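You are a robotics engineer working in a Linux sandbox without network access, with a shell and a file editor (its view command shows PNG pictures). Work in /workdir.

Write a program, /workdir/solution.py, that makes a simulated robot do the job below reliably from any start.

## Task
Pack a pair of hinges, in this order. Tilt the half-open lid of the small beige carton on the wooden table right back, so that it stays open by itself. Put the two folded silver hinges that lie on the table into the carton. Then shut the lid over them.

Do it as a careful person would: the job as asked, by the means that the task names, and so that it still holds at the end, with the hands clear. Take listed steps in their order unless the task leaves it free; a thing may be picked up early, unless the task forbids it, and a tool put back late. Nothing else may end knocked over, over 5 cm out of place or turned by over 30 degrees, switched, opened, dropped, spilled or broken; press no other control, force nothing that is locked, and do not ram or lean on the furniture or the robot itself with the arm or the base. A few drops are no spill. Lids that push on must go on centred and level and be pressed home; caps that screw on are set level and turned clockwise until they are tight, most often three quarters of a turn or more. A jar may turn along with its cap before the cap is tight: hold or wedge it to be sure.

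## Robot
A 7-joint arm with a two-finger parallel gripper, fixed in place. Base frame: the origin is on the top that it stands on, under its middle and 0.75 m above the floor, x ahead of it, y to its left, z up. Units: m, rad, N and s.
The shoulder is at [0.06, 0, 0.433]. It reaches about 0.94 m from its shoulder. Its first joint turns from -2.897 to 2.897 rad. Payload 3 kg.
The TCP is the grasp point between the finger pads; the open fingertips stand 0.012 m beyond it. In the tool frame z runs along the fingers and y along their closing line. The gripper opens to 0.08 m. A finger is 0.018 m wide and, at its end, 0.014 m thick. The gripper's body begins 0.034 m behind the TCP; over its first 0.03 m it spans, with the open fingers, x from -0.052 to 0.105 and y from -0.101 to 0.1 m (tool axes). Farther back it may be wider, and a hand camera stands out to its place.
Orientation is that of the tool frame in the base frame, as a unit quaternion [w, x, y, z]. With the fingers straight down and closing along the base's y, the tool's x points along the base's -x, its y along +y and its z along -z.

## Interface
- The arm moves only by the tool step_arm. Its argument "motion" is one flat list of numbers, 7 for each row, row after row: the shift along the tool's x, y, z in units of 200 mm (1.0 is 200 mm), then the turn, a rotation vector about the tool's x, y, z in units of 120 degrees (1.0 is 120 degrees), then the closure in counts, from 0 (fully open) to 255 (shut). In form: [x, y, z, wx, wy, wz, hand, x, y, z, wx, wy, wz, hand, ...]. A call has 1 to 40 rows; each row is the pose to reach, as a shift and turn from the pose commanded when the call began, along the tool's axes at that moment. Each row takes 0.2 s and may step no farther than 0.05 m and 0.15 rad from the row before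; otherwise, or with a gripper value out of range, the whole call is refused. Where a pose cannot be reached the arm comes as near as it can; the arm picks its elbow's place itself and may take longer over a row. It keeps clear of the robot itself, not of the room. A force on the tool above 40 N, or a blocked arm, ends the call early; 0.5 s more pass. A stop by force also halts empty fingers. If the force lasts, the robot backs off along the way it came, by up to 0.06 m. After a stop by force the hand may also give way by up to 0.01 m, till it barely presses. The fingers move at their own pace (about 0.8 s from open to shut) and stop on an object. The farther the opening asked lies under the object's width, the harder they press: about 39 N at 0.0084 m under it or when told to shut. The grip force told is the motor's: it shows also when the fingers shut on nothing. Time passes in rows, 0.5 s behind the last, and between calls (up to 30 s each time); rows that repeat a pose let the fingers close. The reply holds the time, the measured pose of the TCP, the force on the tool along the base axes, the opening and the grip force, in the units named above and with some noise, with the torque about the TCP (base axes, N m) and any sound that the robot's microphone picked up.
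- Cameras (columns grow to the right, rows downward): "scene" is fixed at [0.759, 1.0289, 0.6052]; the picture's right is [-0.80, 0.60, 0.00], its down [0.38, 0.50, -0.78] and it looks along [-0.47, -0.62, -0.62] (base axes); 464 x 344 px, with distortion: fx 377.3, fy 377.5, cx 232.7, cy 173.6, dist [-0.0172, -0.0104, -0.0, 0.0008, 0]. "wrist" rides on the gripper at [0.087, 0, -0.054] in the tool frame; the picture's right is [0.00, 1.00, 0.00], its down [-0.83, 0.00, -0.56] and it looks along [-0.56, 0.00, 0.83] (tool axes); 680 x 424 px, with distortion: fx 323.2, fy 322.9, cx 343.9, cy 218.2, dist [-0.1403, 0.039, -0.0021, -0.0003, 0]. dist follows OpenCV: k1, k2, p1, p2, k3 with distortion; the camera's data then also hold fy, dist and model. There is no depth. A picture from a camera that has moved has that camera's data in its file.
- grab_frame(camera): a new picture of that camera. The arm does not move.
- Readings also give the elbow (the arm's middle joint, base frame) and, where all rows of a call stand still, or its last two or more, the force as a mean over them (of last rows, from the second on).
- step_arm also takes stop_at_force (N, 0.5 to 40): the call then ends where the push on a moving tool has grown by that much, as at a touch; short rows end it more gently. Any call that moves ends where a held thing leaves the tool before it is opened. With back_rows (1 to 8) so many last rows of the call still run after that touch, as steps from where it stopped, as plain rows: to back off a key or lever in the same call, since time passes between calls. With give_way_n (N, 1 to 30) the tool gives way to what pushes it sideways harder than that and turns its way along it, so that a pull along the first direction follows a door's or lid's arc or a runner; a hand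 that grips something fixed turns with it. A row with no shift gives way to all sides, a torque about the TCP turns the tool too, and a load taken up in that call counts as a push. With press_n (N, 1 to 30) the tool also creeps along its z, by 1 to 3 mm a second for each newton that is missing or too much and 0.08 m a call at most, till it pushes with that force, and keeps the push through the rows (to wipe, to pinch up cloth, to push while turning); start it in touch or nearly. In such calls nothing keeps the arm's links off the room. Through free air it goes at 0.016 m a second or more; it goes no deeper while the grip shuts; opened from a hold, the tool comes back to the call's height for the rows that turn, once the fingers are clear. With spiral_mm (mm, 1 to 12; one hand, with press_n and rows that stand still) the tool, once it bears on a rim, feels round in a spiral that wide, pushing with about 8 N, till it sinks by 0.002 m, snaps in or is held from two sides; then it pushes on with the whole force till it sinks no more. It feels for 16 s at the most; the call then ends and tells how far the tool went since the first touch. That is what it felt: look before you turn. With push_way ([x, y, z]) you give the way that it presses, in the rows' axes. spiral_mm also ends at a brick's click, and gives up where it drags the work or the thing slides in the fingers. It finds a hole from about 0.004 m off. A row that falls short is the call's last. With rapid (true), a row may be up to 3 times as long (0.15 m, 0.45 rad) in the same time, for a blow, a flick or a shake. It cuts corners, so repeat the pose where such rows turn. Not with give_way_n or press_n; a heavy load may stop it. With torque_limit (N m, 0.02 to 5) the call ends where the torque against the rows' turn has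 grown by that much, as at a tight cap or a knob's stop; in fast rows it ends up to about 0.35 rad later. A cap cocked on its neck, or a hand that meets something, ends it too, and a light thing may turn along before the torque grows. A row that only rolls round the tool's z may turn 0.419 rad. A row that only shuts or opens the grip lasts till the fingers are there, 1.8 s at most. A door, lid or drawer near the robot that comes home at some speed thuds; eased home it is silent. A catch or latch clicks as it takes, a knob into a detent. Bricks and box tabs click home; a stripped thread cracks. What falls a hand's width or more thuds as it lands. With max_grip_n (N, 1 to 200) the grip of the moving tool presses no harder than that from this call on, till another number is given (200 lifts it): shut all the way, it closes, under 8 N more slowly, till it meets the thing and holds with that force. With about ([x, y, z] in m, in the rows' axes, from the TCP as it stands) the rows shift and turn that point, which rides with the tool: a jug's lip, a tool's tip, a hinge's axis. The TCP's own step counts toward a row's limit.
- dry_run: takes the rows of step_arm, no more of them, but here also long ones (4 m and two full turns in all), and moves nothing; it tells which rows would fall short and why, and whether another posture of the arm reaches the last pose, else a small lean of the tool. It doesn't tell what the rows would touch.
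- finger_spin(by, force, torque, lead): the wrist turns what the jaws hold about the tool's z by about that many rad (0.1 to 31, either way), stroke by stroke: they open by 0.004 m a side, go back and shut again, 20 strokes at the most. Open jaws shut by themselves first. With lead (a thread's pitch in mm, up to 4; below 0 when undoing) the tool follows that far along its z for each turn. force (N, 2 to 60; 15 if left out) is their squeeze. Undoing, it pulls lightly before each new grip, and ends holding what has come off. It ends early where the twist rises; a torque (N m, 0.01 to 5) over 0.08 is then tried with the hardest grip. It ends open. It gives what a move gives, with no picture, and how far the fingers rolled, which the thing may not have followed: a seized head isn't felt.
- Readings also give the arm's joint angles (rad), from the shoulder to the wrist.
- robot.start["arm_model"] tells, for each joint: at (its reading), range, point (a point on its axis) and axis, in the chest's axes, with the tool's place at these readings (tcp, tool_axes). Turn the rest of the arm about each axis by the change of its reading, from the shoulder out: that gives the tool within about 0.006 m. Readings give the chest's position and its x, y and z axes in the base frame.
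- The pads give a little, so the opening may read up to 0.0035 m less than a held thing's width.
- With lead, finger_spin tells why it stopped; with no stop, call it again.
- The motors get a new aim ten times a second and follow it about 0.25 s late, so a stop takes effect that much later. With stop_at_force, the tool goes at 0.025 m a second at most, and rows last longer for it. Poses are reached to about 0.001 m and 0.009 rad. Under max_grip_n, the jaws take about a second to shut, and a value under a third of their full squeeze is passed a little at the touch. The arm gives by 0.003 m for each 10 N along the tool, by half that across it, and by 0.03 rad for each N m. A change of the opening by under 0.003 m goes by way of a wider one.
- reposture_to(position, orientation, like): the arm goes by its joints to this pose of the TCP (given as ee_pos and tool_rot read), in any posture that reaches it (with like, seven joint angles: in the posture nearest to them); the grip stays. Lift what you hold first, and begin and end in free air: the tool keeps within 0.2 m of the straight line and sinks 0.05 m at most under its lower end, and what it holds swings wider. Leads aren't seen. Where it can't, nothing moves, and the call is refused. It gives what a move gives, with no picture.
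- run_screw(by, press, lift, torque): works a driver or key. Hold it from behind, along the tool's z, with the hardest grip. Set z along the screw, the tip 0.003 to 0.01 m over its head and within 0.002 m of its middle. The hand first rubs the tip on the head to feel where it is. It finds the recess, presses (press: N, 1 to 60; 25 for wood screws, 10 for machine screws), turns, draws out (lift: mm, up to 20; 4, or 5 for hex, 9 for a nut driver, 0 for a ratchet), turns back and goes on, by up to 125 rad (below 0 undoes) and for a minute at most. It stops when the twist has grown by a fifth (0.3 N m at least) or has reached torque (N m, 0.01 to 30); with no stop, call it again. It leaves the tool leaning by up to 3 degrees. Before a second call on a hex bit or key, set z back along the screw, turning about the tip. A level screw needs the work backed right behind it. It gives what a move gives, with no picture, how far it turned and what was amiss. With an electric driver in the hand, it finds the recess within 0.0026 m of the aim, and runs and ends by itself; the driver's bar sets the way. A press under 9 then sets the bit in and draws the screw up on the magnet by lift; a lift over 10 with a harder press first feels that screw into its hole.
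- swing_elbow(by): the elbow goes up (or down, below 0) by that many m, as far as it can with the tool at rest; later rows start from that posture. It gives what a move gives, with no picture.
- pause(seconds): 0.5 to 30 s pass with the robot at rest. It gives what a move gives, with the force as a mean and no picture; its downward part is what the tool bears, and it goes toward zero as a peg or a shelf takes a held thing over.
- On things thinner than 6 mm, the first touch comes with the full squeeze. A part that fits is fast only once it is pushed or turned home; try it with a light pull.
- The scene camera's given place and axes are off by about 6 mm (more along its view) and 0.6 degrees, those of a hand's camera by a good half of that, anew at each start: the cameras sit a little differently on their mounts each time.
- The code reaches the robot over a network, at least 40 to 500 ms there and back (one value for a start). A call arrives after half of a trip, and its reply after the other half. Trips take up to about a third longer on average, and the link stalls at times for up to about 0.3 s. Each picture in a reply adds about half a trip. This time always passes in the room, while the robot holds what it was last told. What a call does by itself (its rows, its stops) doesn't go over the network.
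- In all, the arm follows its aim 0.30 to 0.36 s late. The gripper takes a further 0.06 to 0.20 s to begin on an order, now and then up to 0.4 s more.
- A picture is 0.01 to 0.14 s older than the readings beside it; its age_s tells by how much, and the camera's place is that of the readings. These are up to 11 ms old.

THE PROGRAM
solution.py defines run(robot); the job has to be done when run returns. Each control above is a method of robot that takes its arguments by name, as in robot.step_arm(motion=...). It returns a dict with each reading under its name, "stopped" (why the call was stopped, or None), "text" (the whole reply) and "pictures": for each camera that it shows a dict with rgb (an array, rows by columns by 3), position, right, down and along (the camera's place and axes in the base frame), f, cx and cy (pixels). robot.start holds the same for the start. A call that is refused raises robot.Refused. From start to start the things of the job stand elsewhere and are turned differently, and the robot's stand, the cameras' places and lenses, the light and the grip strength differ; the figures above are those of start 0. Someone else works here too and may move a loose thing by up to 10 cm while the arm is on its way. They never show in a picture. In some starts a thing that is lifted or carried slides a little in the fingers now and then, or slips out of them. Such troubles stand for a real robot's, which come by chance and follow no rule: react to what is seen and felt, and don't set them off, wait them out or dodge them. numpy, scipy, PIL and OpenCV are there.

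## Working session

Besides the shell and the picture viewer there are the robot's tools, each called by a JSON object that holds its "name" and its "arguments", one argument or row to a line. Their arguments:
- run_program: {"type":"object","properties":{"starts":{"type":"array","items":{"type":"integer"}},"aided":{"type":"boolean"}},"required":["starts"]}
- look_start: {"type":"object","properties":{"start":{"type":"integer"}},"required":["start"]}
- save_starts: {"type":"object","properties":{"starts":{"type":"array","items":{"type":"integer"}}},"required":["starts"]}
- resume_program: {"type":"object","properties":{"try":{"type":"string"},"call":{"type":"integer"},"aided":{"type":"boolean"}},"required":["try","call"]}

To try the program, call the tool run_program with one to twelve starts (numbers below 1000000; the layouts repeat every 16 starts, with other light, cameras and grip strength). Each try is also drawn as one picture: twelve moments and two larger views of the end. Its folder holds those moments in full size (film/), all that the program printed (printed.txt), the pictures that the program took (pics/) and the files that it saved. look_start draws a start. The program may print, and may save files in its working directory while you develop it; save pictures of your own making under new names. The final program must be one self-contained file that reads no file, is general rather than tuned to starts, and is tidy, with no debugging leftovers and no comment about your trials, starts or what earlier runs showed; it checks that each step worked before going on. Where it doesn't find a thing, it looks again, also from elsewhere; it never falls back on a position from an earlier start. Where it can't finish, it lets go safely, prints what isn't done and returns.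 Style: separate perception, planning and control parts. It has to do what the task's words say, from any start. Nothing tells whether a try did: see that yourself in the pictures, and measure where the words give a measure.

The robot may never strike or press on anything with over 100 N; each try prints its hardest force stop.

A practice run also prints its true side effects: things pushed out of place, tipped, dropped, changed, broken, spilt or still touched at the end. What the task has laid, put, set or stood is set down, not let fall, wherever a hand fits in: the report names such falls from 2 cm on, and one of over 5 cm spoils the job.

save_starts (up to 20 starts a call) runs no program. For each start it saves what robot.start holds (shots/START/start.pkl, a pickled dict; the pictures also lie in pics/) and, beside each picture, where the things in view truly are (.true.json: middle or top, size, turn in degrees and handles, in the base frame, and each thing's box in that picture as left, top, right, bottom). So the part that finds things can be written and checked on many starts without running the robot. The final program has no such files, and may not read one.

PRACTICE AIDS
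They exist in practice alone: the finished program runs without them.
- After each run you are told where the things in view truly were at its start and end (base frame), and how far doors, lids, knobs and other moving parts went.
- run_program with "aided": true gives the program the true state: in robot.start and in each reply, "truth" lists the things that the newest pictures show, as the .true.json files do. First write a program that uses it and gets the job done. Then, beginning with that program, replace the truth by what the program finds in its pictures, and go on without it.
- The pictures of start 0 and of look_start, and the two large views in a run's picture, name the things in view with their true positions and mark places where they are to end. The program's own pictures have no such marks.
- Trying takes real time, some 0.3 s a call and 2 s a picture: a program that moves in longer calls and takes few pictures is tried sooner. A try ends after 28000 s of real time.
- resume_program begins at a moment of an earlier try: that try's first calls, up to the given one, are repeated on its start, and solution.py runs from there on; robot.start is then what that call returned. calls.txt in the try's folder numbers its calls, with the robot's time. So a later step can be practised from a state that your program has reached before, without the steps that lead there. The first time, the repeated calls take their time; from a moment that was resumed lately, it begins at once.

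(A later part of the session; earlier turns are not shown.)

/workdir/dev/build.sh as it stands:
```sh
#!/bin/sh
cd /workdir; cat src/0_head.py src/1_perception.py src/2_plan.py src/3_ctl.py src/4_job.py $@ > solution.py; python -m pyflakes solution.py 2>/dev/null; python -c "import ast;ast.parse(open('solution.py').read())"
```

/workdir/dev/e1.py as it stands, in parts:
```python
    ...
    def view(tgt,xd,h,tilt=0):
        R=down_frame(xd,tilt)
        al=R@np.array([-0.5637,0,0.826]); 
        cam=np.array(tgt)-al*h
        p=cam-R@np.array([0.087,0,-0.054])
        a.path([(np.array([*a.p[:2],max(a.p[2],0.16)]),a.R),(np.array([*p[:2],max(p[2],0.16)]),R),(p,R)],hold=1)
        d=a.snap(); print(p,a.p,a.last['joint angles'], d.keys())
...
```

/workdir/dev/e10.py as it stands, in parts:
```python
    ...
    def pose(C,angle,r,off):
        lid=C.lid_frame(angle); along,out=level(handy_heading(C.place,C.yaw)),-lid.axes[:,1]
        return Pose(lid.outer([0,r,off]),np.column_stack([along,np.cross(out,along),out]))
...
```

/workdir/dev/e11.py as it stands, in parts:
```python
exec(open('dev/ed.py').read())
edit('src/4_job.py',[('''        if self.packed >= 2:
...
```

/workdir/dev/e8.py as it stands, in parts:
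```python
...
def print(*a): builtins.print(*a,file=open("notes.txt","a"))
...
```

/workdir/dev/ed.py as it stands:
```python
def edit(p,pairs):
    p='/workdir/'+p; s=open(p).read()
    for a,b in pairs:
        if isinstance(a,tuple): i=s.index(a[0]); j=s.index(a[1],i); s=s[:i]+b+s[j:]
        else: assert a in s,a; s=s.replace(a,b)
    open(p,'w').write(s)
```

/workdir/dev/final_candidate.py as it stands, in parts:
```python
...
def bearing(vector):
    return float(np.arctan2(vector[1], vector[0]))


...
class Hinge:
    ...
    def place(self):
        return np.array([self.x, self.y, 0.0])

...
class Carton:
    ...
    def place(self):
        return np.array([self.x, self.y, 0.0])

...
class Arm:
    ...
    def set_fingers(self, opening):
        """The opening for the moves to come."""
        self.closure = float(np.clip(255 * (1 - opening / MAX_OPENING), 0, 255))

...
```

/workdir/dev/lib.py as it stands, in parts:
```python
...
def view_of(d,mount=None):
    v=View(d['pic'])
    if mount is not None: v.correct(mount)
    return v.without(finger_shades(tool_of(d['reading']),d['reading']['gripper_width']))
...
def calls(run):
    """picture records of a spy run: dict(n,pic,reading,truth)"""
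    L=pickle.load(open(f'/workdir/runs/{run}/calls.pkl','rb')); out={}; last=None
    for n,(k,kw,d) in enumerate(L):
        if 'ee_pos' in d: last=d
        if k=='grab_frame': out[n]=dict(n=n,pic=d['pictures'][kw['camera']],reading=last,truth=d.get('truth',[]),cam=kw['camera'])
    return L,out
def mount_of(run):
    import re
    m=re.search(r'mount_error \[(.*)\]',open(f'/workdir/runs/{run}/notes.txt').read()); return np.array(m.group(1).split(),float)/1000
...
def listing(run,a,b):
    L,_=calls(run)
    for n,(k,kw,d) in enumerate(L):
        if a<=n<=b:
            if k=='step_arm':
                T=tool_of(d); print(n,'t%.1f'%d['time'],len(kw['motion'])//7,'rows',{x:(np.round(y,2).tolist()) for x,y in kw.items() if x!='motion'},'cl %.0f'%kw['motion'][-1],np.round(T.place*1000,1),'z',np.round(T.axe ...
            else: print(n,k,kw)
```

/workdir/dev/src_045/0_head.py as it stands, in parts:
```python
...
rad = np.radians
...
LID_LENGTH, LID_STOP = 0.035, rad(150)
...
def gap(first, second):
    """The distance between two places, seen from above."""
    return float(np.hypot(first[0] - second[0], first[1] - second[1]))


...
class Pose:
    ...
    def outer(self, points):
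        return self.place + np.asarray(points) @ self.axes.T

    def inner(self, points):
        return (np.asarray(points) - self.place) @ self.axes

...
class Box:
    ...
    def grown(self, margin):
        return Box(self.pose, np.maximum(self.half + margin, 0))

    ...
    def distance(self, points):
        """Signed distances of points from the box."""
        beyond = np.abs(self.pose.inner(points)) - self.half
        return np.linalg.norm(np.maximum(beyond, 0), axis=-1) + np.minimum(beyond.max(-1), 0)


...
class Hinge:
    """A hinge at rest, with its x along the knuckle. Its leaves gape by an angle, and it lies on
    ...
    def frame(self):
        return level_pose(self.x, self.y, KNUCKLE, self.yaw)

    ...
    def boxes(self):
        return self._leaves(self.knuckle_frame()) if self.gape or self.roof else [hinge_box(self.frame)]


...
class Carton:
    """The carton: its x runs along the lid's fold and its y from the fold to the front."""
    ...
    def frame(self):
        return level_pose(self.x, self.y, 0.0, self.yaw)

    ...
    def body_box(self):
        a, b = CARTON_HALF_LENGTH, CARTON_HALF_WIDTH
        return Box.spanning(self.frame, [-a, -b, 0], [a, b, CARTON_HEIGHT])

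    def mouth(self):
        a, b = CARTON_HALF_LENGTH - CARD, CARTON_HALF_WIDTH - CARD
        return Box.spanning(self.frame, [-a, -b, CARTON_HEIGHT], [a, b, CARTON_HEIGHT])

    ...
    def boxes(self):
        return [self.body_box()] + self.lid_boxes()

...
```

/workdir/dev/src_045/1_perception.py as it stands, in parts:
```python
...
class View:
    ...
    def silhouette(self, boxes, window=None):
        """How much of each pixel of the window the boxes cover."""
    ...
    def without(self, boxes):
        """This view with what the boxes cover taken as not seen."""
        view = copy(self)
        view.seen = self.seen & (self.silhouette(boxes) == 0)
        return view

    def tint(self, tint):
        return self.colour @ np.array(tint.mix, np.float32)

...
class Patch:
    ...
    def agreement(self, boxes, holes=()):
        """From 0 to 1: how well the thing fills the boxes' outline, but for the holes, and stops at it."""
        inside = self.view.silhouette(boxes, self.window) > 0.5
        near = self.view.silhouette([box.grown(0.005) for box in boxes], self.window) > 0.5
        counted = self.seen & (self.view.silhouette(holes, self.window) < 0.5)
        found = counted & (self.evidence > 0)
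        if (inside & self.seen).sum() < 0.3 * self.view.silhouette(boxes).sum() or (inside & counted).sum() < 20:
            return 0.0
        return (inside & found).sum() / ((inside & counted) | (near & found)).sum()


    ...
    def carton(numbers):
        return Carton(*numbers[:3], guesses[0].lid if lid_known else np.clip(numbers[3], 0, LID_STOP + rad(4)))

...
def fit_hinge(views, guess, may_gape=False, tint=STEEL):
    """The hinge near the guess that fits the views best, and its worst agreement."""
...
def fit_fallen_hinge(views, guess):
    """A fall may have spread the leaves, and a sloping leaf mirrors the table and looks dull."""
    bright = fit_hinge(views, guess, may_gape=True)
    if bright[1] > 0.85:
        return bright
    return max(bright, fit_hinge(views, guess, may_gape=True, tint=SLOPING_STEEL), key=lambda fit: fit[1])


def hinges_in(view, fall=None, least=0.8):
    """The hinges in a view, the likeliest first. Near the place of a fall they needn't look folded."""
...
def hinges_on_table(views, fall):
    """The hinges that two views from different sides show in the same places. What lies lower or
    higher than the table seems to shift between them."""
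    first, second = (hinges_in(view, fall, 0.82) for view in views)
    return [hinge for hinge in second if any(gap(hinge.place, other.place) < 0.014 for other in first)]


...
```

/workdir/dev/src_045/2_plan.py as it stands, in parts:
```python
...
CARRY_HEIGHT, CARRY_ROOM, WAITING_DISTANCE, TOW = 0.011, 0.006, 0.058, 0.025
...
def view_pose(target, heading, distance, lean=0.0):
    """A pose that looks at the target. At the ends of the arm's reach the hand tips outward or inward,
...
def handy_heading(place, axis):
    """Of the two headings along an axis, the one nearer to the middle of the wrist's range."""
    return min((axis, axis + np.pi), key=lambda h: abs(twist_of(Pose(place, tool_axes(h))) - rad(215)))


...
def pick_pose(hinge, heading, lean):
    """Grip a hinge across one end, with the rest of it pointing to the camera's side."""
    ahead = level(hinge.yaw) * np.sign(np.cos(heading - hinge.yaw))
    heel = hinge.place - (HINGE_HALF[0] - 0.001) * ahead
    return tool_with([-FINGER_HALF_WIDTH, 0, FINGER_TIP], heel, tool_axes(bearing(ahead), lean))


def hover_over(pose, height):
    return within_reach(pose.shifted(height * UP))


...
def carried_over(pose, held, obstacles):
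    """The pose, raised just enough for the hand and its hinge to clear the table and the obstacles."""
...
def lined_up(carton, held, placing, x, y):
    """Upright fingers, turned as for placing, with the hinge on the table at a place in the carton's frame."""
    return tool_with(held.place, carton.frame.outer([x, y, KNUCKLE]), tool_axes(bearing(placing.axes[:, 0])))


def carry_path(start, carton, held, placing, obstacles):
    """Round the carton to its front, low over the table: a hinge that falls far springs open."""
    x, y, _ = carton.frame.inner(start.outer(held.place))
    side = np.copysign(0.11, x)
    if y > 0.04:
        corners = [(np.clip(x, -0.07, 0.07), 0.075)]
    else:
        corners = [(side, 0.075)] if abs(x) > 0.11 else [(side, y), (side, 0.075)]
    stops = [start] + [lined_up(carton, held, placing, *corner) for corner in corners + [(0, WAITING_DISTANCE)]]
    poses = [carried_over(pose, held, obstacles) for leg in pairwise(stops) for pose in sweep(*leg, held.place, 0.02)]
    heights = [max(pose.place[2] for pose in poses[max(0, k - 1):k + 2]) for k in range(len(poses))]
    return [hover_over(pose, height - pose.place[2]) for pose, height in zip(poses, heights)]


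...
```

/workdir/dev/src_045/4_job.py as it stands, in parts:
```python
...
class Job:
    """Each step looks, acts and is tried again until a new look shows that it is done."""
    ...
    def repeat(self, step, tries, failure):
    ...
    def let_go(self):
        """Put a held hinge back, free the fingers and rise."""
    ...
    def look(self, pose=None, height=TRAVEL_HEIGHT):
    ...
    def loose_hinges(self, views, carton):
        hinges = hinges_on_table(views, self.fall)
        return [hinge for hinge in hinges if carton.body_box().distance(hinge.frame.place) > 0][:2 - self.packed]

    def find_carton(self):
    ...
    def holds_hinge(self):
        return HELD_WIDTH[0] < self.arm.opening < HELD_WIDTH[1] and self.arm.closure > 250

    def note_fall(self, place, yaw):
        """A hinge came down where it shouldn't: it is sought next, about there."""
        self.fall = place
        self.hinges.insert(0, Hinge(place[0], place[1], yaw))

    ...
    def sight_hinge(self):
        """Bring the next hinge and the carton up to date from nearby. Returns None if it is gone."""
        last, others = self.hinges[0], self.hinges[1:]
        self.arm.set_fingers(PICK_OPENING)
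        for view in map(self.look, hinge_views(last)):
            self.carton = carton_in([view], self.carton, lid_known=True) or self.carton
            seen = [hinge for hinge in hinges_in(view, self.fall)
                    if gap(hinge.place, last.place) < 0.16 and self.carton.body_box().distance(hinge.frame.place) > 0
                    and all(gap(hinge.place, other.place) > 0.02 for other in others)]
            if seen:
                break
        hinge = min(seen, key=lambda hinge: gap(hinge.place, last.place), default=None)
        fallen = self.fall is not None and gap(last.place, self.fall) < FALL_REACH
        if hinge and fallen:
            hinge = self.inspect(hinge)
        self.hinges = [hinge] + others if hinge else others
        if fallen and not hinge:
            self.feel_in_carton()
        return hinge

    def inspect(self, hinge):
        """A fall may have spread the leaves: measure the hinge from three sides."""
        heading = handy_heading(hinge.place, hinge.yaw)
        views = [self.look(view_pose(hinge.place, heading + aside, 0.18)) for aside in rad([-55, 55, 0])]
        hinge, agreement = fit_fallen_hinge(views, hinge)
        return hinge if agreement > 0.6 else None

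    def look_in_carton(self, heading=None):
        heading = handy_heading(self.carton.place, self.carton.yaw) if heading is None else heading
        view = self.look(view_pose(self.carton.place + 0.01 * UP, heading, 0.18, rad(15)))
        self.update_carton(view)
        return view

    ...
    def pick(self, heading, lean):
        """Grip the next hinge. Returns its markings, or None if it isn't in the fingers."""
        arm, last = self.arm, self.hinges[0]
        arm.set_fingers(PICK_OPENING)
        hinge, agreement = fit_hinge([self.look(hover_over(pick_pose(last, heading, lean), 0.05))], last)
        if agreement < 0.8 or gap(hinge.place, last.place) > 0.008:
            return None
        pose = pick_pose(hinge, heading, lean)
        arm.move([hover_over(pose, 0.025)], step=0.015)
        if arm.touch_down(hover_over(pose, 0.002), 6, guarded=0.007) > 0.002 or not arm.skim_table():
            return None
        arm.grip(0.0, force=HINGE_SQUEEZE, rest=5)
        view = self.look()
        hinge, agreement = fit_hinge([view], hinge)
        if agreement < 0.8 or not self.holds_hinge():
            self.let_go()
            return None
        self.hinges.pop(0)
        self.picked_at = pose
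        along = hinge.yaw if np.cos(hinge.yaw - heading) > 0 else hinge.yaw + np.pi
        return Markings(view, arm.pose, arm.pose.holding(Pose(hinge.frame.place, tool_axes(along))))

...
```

View /workdir/dev/m.png

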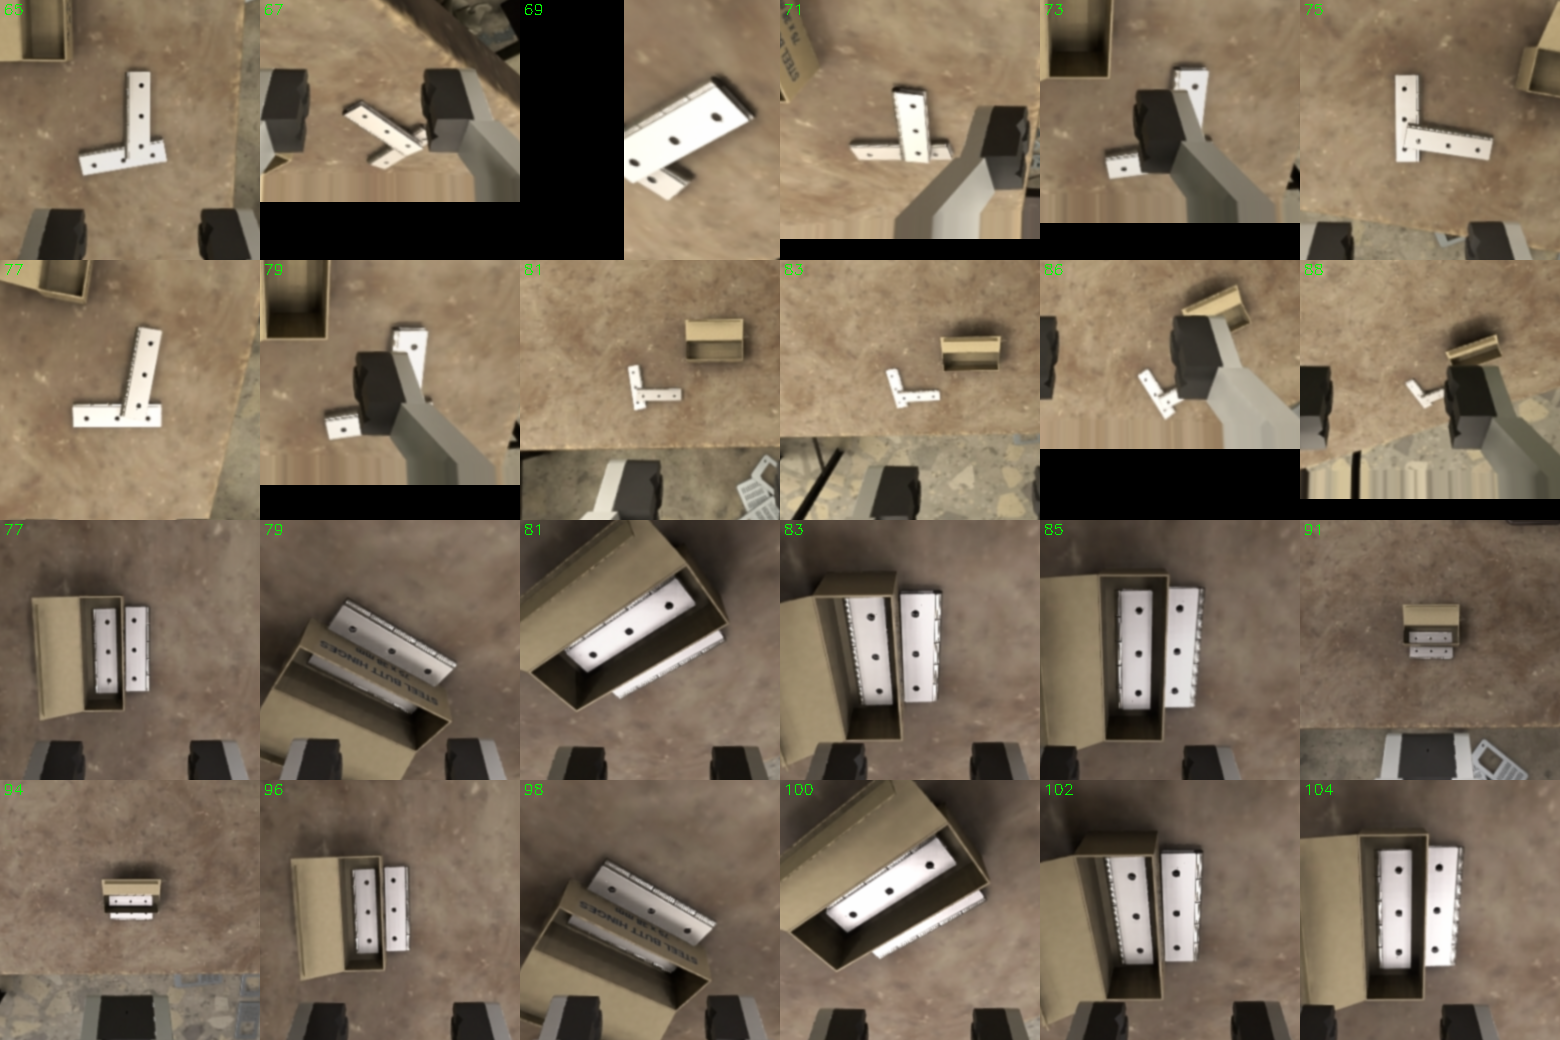

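```bash
cd /workdir && cat > dev/e.py <<'E'
exec(open('dev/ed.py').read())
edit('src/1_perception.py',[
('''    def tint(self, tint):''','''    def shows(self, boxes, share):
        """Whether more than this share of the boxes is seen."""
        inside = self.silhouette(boxes)
        return np.vdot(inside, self.seen) > share * inside.sum()

    def tint(self, tint):'''),
('''        if (inside & self.seen).sum() < 0.3 * self.view.silhouette(boxes).sum() or (inside & counted).sum() < 20:''',
 '''        if (inside & self.seen).sum() < 0.3 * self.view.silhouette(boxes).sum() or (inside & counted).sum() < 20:'''),
])
edit('src/2_plan.py',[
(('''def carry_path(start''','''    poses = [carried_over(pose, held, obstacles) for leg'''),'''def route(carton, place):
    """The way from a place round the carton to before its front, as (x, y) in the carton's frame."""
    x, y, _ = carton.frame.inner(place)
    side = np.copysign(0.11, x)
    if y > 0.04:
        corners = [(np.clip(x, -0.07, 0.07), 0.075)]
    else:
        corners = [(side, 0.075)] if abs(x) > 0.11 else [(side, y), (side, 0.075)]
    return [(x, y), *corners, (0, WAITING_DISTANCE)]


def packing_order(carton, hinges):
    """The shorter way first, so that one hinge isn't carried over the other."""
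    return sorted(hinges, key=lambda hinge: sum(gap(*leg) for leg in pairwise(route(carton, hinge.place))))


def carry_path(start, carton, held, placing, obstacles):
    """Round the carton to its front, low over the table: a hinge that falls far springs open."""
    stops = [start] + [lined_up(carton, held, placing, *stop) for stop in route(carton, start.outer(held.place))[1:]]
''')])
edit('src/4_job.py',[
('''        hinges = hinges_on_table(views, self.fall)
        return [hinge for hinge in hinges if carton.body_box().distance(hinge.frame.place) > 0][:2 - self.packed]
''','''        hinges = [hinge for hinge in hinges_on_table(views, self.fall) if not carton.holds(hinge)]
        return packing_order(carton, hinges[:2 - self.packed])
'''),
('''                    if gap(hinge.place, last.place) < 0.16 and self.carton.body_box().distance(hinge.frame.place) > 0
''','''                    if gap(hinge.place, last.place) < 0.16 and not self.carton.holds(hinge)
'''),
('''        """A fall may have spread the leaves: measure the hinge from three sides."""
        heading = handy_heading(hinge.place, hinge.yaw)
        views = [self.look(view_pose(hinge.place, heading + aside, 0.18)) for aside in rad([-55, 55, 0])]
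        hinge, agreement = fit_fallen_hinge(views, hinge)
''','''        """A fall may have spread the leaves: measure the hinge from three sides, where nothing hides it."""
        heading = handy_heading(hinge.place, hinge.yaw)
        views = [self.look(view_pose(hinge.place, heading + aside, 0.18)) for aside in rad([-55, 55, 0])]
        views = [view for view in map(self.uncluttered, views) if view.shows(hinge.boxes(), 0.5)]
        hinge, agreement = fit_fallen_hinge(views, hinge) if views else (None, 0.0)
'''),
('''    def look_in_carton(self''','''    def uncluttered(self, view):
        """The view without the carton and the hinge whose turn comes later."""
        return view.without([box.grown(0.001) for thing in (self.carton, *self.hinges[1:]) for box in thing.boxes()])

    def look_in_carton(self'''),
('''        hinge, agreement = fit_hinge([self.look(hover_over(pick_pose(last, heading, lean), 0.05))], last)
''','''        view = self.look(hover_over(pick_pose(last, heading, lean), 0.05))
        hinge, agreement = fit_hinge([self.uncluttered(view)], last)
'''),
('''        hinge, agreement = fit_hinge([view], hinge)
        if agreement < 0.8 or not self.holds_hinge():''','''        hinge, agreement = fit_hinge([self.uncluttered(view)], hinge)
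        if agreement < 0.8 or not self.holds_hinge():'''),
])
edit('src/0_head.py',[
('''    def mouth(self):''','''    def holds(self, hinge):
        return self.body_box().distance(hinge.frame.place) <= 0

    def mouth(self):''')])
E
python dev/e.py; dev/build.sh; awk 'length>120' solution.py
cat > dev/t.py <<'E'
exec(open('dev/lib.py').read())
for r,ks,k0,c,others,fall in (('047_start100005',(67,69,71),65,Carton(0.4243,0.3544,rad(45.2),LID_STOP),[Hinge(0.475,0.491,rad(145))],[0.44,0.47,0]),('047_start100011',(79,81,83),77,Carton(0.4203,0.3563,rad(44.6),LID_STOP),[],[0.40,0.38,0])):
    L,P=calls(r); m=mount_of(r); hide=[b.grown(0.001) for t in (c,*others) for b in t.boxes()]
    v=view_of(P[k0],m); print(hinges_in(v,np.array(fall)), '\n', hinges_in(v.without(hide),np.array(fall)))
    for h in hinges_in(v,np.array(fall))+hinges_in(v.without(hide),np.array(fall)):
        V=[view_of(P[k],m).without(hide) for k in ks]; V=[v for v in V if v.shows(h.boxes(),0.5)]
        if V: print(len(V),fit_fallen_hinge(V,h))
E
python dev/t.py | sed 's/np.float64//g'
```

```text
[Hinge(x=(0.27728987917400555), y=(0.4529452009962997), yaw=(0.9626077673212013), gape=0.0, roof=False)] 
 [Hinge(x=(0.43958281853084746), y=(0.47350668217436664), yaw=(0.7866596349158458), gape=0.0, roof=False), Hinge(x=(0.27728987917400555), y=(0.4529452009962997), yaw=(0.9626077673212013), gape=0.0, roof=False)]
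3 (Hinge(x=(0.307289879174006), y=(0.6269452009963005), yaw=(-2.037392232678799), gape=0.0, roof=False), 0.0)
3 (Hinge(x=(0.4414572056324603), y=(0.4728721692361256), yaw=(3.882804130673963), gape=(0.16226610009104434), roof=False), (0.8424983027834352))
3 (Hinge(x=(0.307289879174006), y=(0.6269452009963005), yaw=(-2.037392232678799), gape=0.0, roof=False), 0.0)
[Hinge(x=(0.4002198328254654), y=(0.3778501140365637), yaw=(0.7708691893854217), gape=0.0, roof=False), Hinge(x=(0.4200746966497217), y=(0.35874601943071477), yaw=(0.7765091086275728), gape=0.0, roof=False)] 
 [Hinge(x=(0.3994966595885641), y=(0.37756386772767786), yaw=(0.7813157658979202), gape=0.0, roof=False)]
2 (Hinge(x=(0.40024713137078494), y=(0.37832068565932525), yaw=(0.7649282282754729), gape=0.0, roof=False), (0.9430332922318125))
2 (Hinge(x=(0.40026126535100187), y=(0.3783467782313238), yaw=(0.7645911806709031), gape=0.0, roof=False), (0.9432799013563502))
```

```bash
cd /workdir && cat > dev/e.py <<'E'
exec(open('dev/ed.py').read())
edit('src/4_job.py',[
('''for hinge in hinges_in(view, self.fall)
''','''for hinge in hinges_in(self.uncluttered(view), self.fall)
''')])
E
python dev/e.py; grep mount_error runs/047_start100005/notes.txt runs/047_start100011/notes.txt; cat > dev/resume_two.py <<'E'


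def _run(robot):
    job=Job(robot); job.arm.set_fingers(0.036)
    first=abs(job.arm.pose.place[1]-0.47)<0.05 and job.arm.pose.place[0]>0.41
    job.mount=np.array(M1 if first else M2)/1000
    job.carton=Carton(0.4243,0.3544,rad(45.2),LID_STOP) if first else Carton(0.4203,0.3563,rad(44.6),LID_STOP)
    if first: job.hinges=[Hinge(0.475,0.491,rad(145))]
    else: job.packed=1; job.stack=0.0067
    job.note_fall(job.arm.pose.outer([0.03,0,0]), bearing(job.arm.pose.axes[:,0])); print(first,job.arm.pose.place)
    try:
        job.repeat(job.pack_hinge,12,'pack'); print(job.packed,job.stack); job.repeat(job.shut_lid,3,'shut')
    except Trouble as e: print(e)
    job.let_go()
E
for k in 1:100005 2:100011; do echo "M${k%:*}=[$(grep -o 'mount_error.*' runs/047_start${k#*:}/notes.txt | sed 's/.*\[ *//;s/ *\]//;s/  */,/g')]" >> dev/resume_two.py; done; tail -2 dev/resume_two.py; dev/build.sh dev/spy.py dev/resume_two.py; python - <<'E'
exec(open('/workdir/dev/lib.py').read())
listing('047_start100005',63,63); listing('047_start100011',75,75)
E
```

```text
runs/047_start100005/notes.txt:    mount_error [-1.7 -4.6  1.2 -2.3  4.9 -2.7 -1.9]
runs/047_start100011/notes.txt:    mount_error [ 1.9 -3.1 -7.7  0.7 -4.5  4.3  0.4]
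M1=[-1.7,-4.6,1.2,-2.3,4.9,-2.7,-1.9]
M2=[1.9,-3.1,-7.7,0.7,-4.5,4.3,0.4]
63 t160.4 3 rows {'max_grip_n': 200} cl 255 [452.8 485.9  89.8] z [-0.  0. -1.] F [0.2, -0.3, 0.1] w 0.0 0.3 
75 t160.3 4 rows {'max_grip_n': 200} cl 255 [418.4 396.7  89.4] z [-0. -0. -1.] F [0.0, 0.1, 0.0] w 0.0 7.8 
```

{"name": "resume_program", "arguments": {
  "try": "047_start100005",
  "call": 63
}}

```text
start 100005: the program ran to its end; ended at 547 s after 156 calls; force stops 0; side effects: none; picture: runs/048_start100005/film.png
truly, at the start (base frame, m): carton lid middle [0.431, 0.347, 0.045], turned to 65.0 degrees (shut 0.0, open 150.0); butt hinge middle [0.475, 0.491, 0.003], turned -125.0 degrees; hinge carton top [0.424, 0.354, 0.001], turned -135.0 degrees; butt hinge middle [0.488, 0.308, 0.003], turned -36.0 degrees; twin electrodes middle [0.561, 0.005, 0.135], slid to -0.0 (shut 0.0, open 0.031); hinge leaf middle [0.486, 0.309, 0.005], turned to 180.0 degrees (shut 180.0, open 0.0); hinge carton middle [0.424, 0.354, 0.014], turned -135.0 degrees; welding shuttle middle [0.507, 0.002, 0.028], slid to 0.0 (shut 0.0, open 0.105); hinge leaf middle [0.477, 0.492, 0.005], turned to 180.0 degrees (shut 180.0, open 0.0); bench welder main switch middle [0.479, -0.149, 0.106], turned to 0.0 degrees (shut 0.0, open 90.0)
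truly, at the end (base frame, m): carton lid middle [0.448, 0.331, 0.037], turned to 150.0 degrees (shut 0.0, open 150.0); butt hinge middle [0.485, 0.502, 0.003], turned -126.0 degrees; hinge carton top [0.424, 0.355, 0.001], turned -135.0 degrees; butt hinge middle [0.449, 0.486, 0.006], turned -46.0 degrees; hinge carton middle [0.424, 0.355, 0.014], turned -135.0 degrees; hinge leaf middle [0.448, 0.487, 0.008], turned to 180.0 degrees (shut 180.0, open 0.0); hinge leaf middle [0.486, 0.504, 0.005], turned to 180.0 degrees (shut 180.0, open 0.0); welding shuttle middle [0.507, 0.002, 0.028], slid to 0.0 (shut 0.0, open 0.105); twin electrodes middle [0.561, 0.005, 0.135], slid to -0.0 (shut 0.0, open 0.031)
truly, parts that move: carton lid turns from 0 (shut) to 150 (open) degrees: 65 at the start, 64.5 to 150 on the way, 150 at the end; twin electrodes slides from 0 (shut) to 31 (open) mm: -0 at the start, -0 to -0 on the way, -0 at the end; hinge leaf turns from 180 (shut) to 0 (open) degrees: 180 at the start, 180 to 180 on the way, 180 at the end; welding shuttle slides from 0 (shut) to 105 (open) mm: 0 at the start, 0 to 0 on the way, 0 at the end; hinge leaf turns from 180 (shut) to 0 (open) degrees: 180 at the start, 180 to 180 on the way, 180 at the end; bench welder main switch turns from 0 (shut) to 90 (open) degrees: 0 at the start, 0 to 0 on the way, 0 at the end; hinge leaf turns from 180 (shut) to 0 (open) degrees: 180 at the start, 180 to 180 on the way, 180 at the end; hinge leaf turns from 180 (shut) to 0 (open) degrees: 180 at the start, 180 to 180 on the way, 180 at the end
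True [0.4521 0.4862 0.0891]
a hinge was not found
```

{"name": "resume_program", "arguments": {
  "try": "047_start100011",
  "call": 75
}}

```text
start 100011: the program ran to its end; ended at 295 s after 57 calls; force stops 0; side effects: none; picture: runs/049_start100011/film.png
truly, at the start (base frame, m): carton lid middle [0.431, 0.347, 0.045], turned to 65.0 degrees (shut 0.0, open 150.0); butt hinge middle [0.657, 0.472, 0.003], turned -47.0 degrees; hinge carton top [0.424, 0.354, 0.001], turned -135.0 degrees; butt hinge middle [0.371, 0.418, 0.003], turned 177.0 degrees; hinge carton middle [0.424, 0.354, 0.014], turned -135.0 degrees; twin electrodes middle [0.561, 0.005, 0.135], slid to -0.0 (shut 0.0, open 0.031); hinge leaf middle [0.373, 0.417, 0.005], turned to 180.0 degrees (shut 180.0, open 0.0); hinge leaf middle [0.656, 0.473, 0.005], turned to 180.0 degrees (shut 180.0, open 0.0); welding shuttle middle [0.507, 0.002, 0.028], slid to 0.0 (shut 0.0, open 0.105)
truly, at the end (base frame, m): carton lid middle [0.419, 0.361, 0.027], turned to -0.0 degrees (shut 0.0, open 150.0); hinge carton top [0.42, 0.359, 0.001], turned -135.0 degrees; hinge carton middle [0.42, 0.359, 0.014], turned -135.0 degrees; welding shuttle middle [0.507, 0.002, 0.028], slid to 0.0 (shut 0.0, open 0.105)
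truly, parts that move: carton lid turns from 0 (shut) to 150 (open) degrees: 65 at the start, -0 to 150 on the way, -0 at the end; twin electrodes slides from 0 (shut) to 31 (open) mm: -0 at the start, -0 to -0 on the way, -0 at the end; hinge leaf turns from 180 (shut) to 0 (open) degrees: 180 at the start, 180 to 180 on the way, 180 at the end; hinge leaf turns from 180 (shut) to 0 (open) degrees: 180 at the start, 180 to 180 on the way, 180 at the end; welding shuttle slides from 0 (shut) to 105 (open) mm: 0 at the start, 0 to 0 on the way, 0 at the end; hinge leaf turns from 180 (shut) to 0 (open) degrees: 179.4 at the start, 179.4 to 179.4 on the way, 179.4 at the end; hinge leaf turns from 180 (shut) to 0 (open) degrees: 174.2 at the start, 174.2 to 174.2 on the way, 174.2 at the end; hinge leaf turns from 180 (shut) to 0 (open) degrees: 174.2 at the start, 174.2 to 174.2 on the way, 174.2 at the end
False [0.4184 0.397  0.0902]
2 0.0119
```

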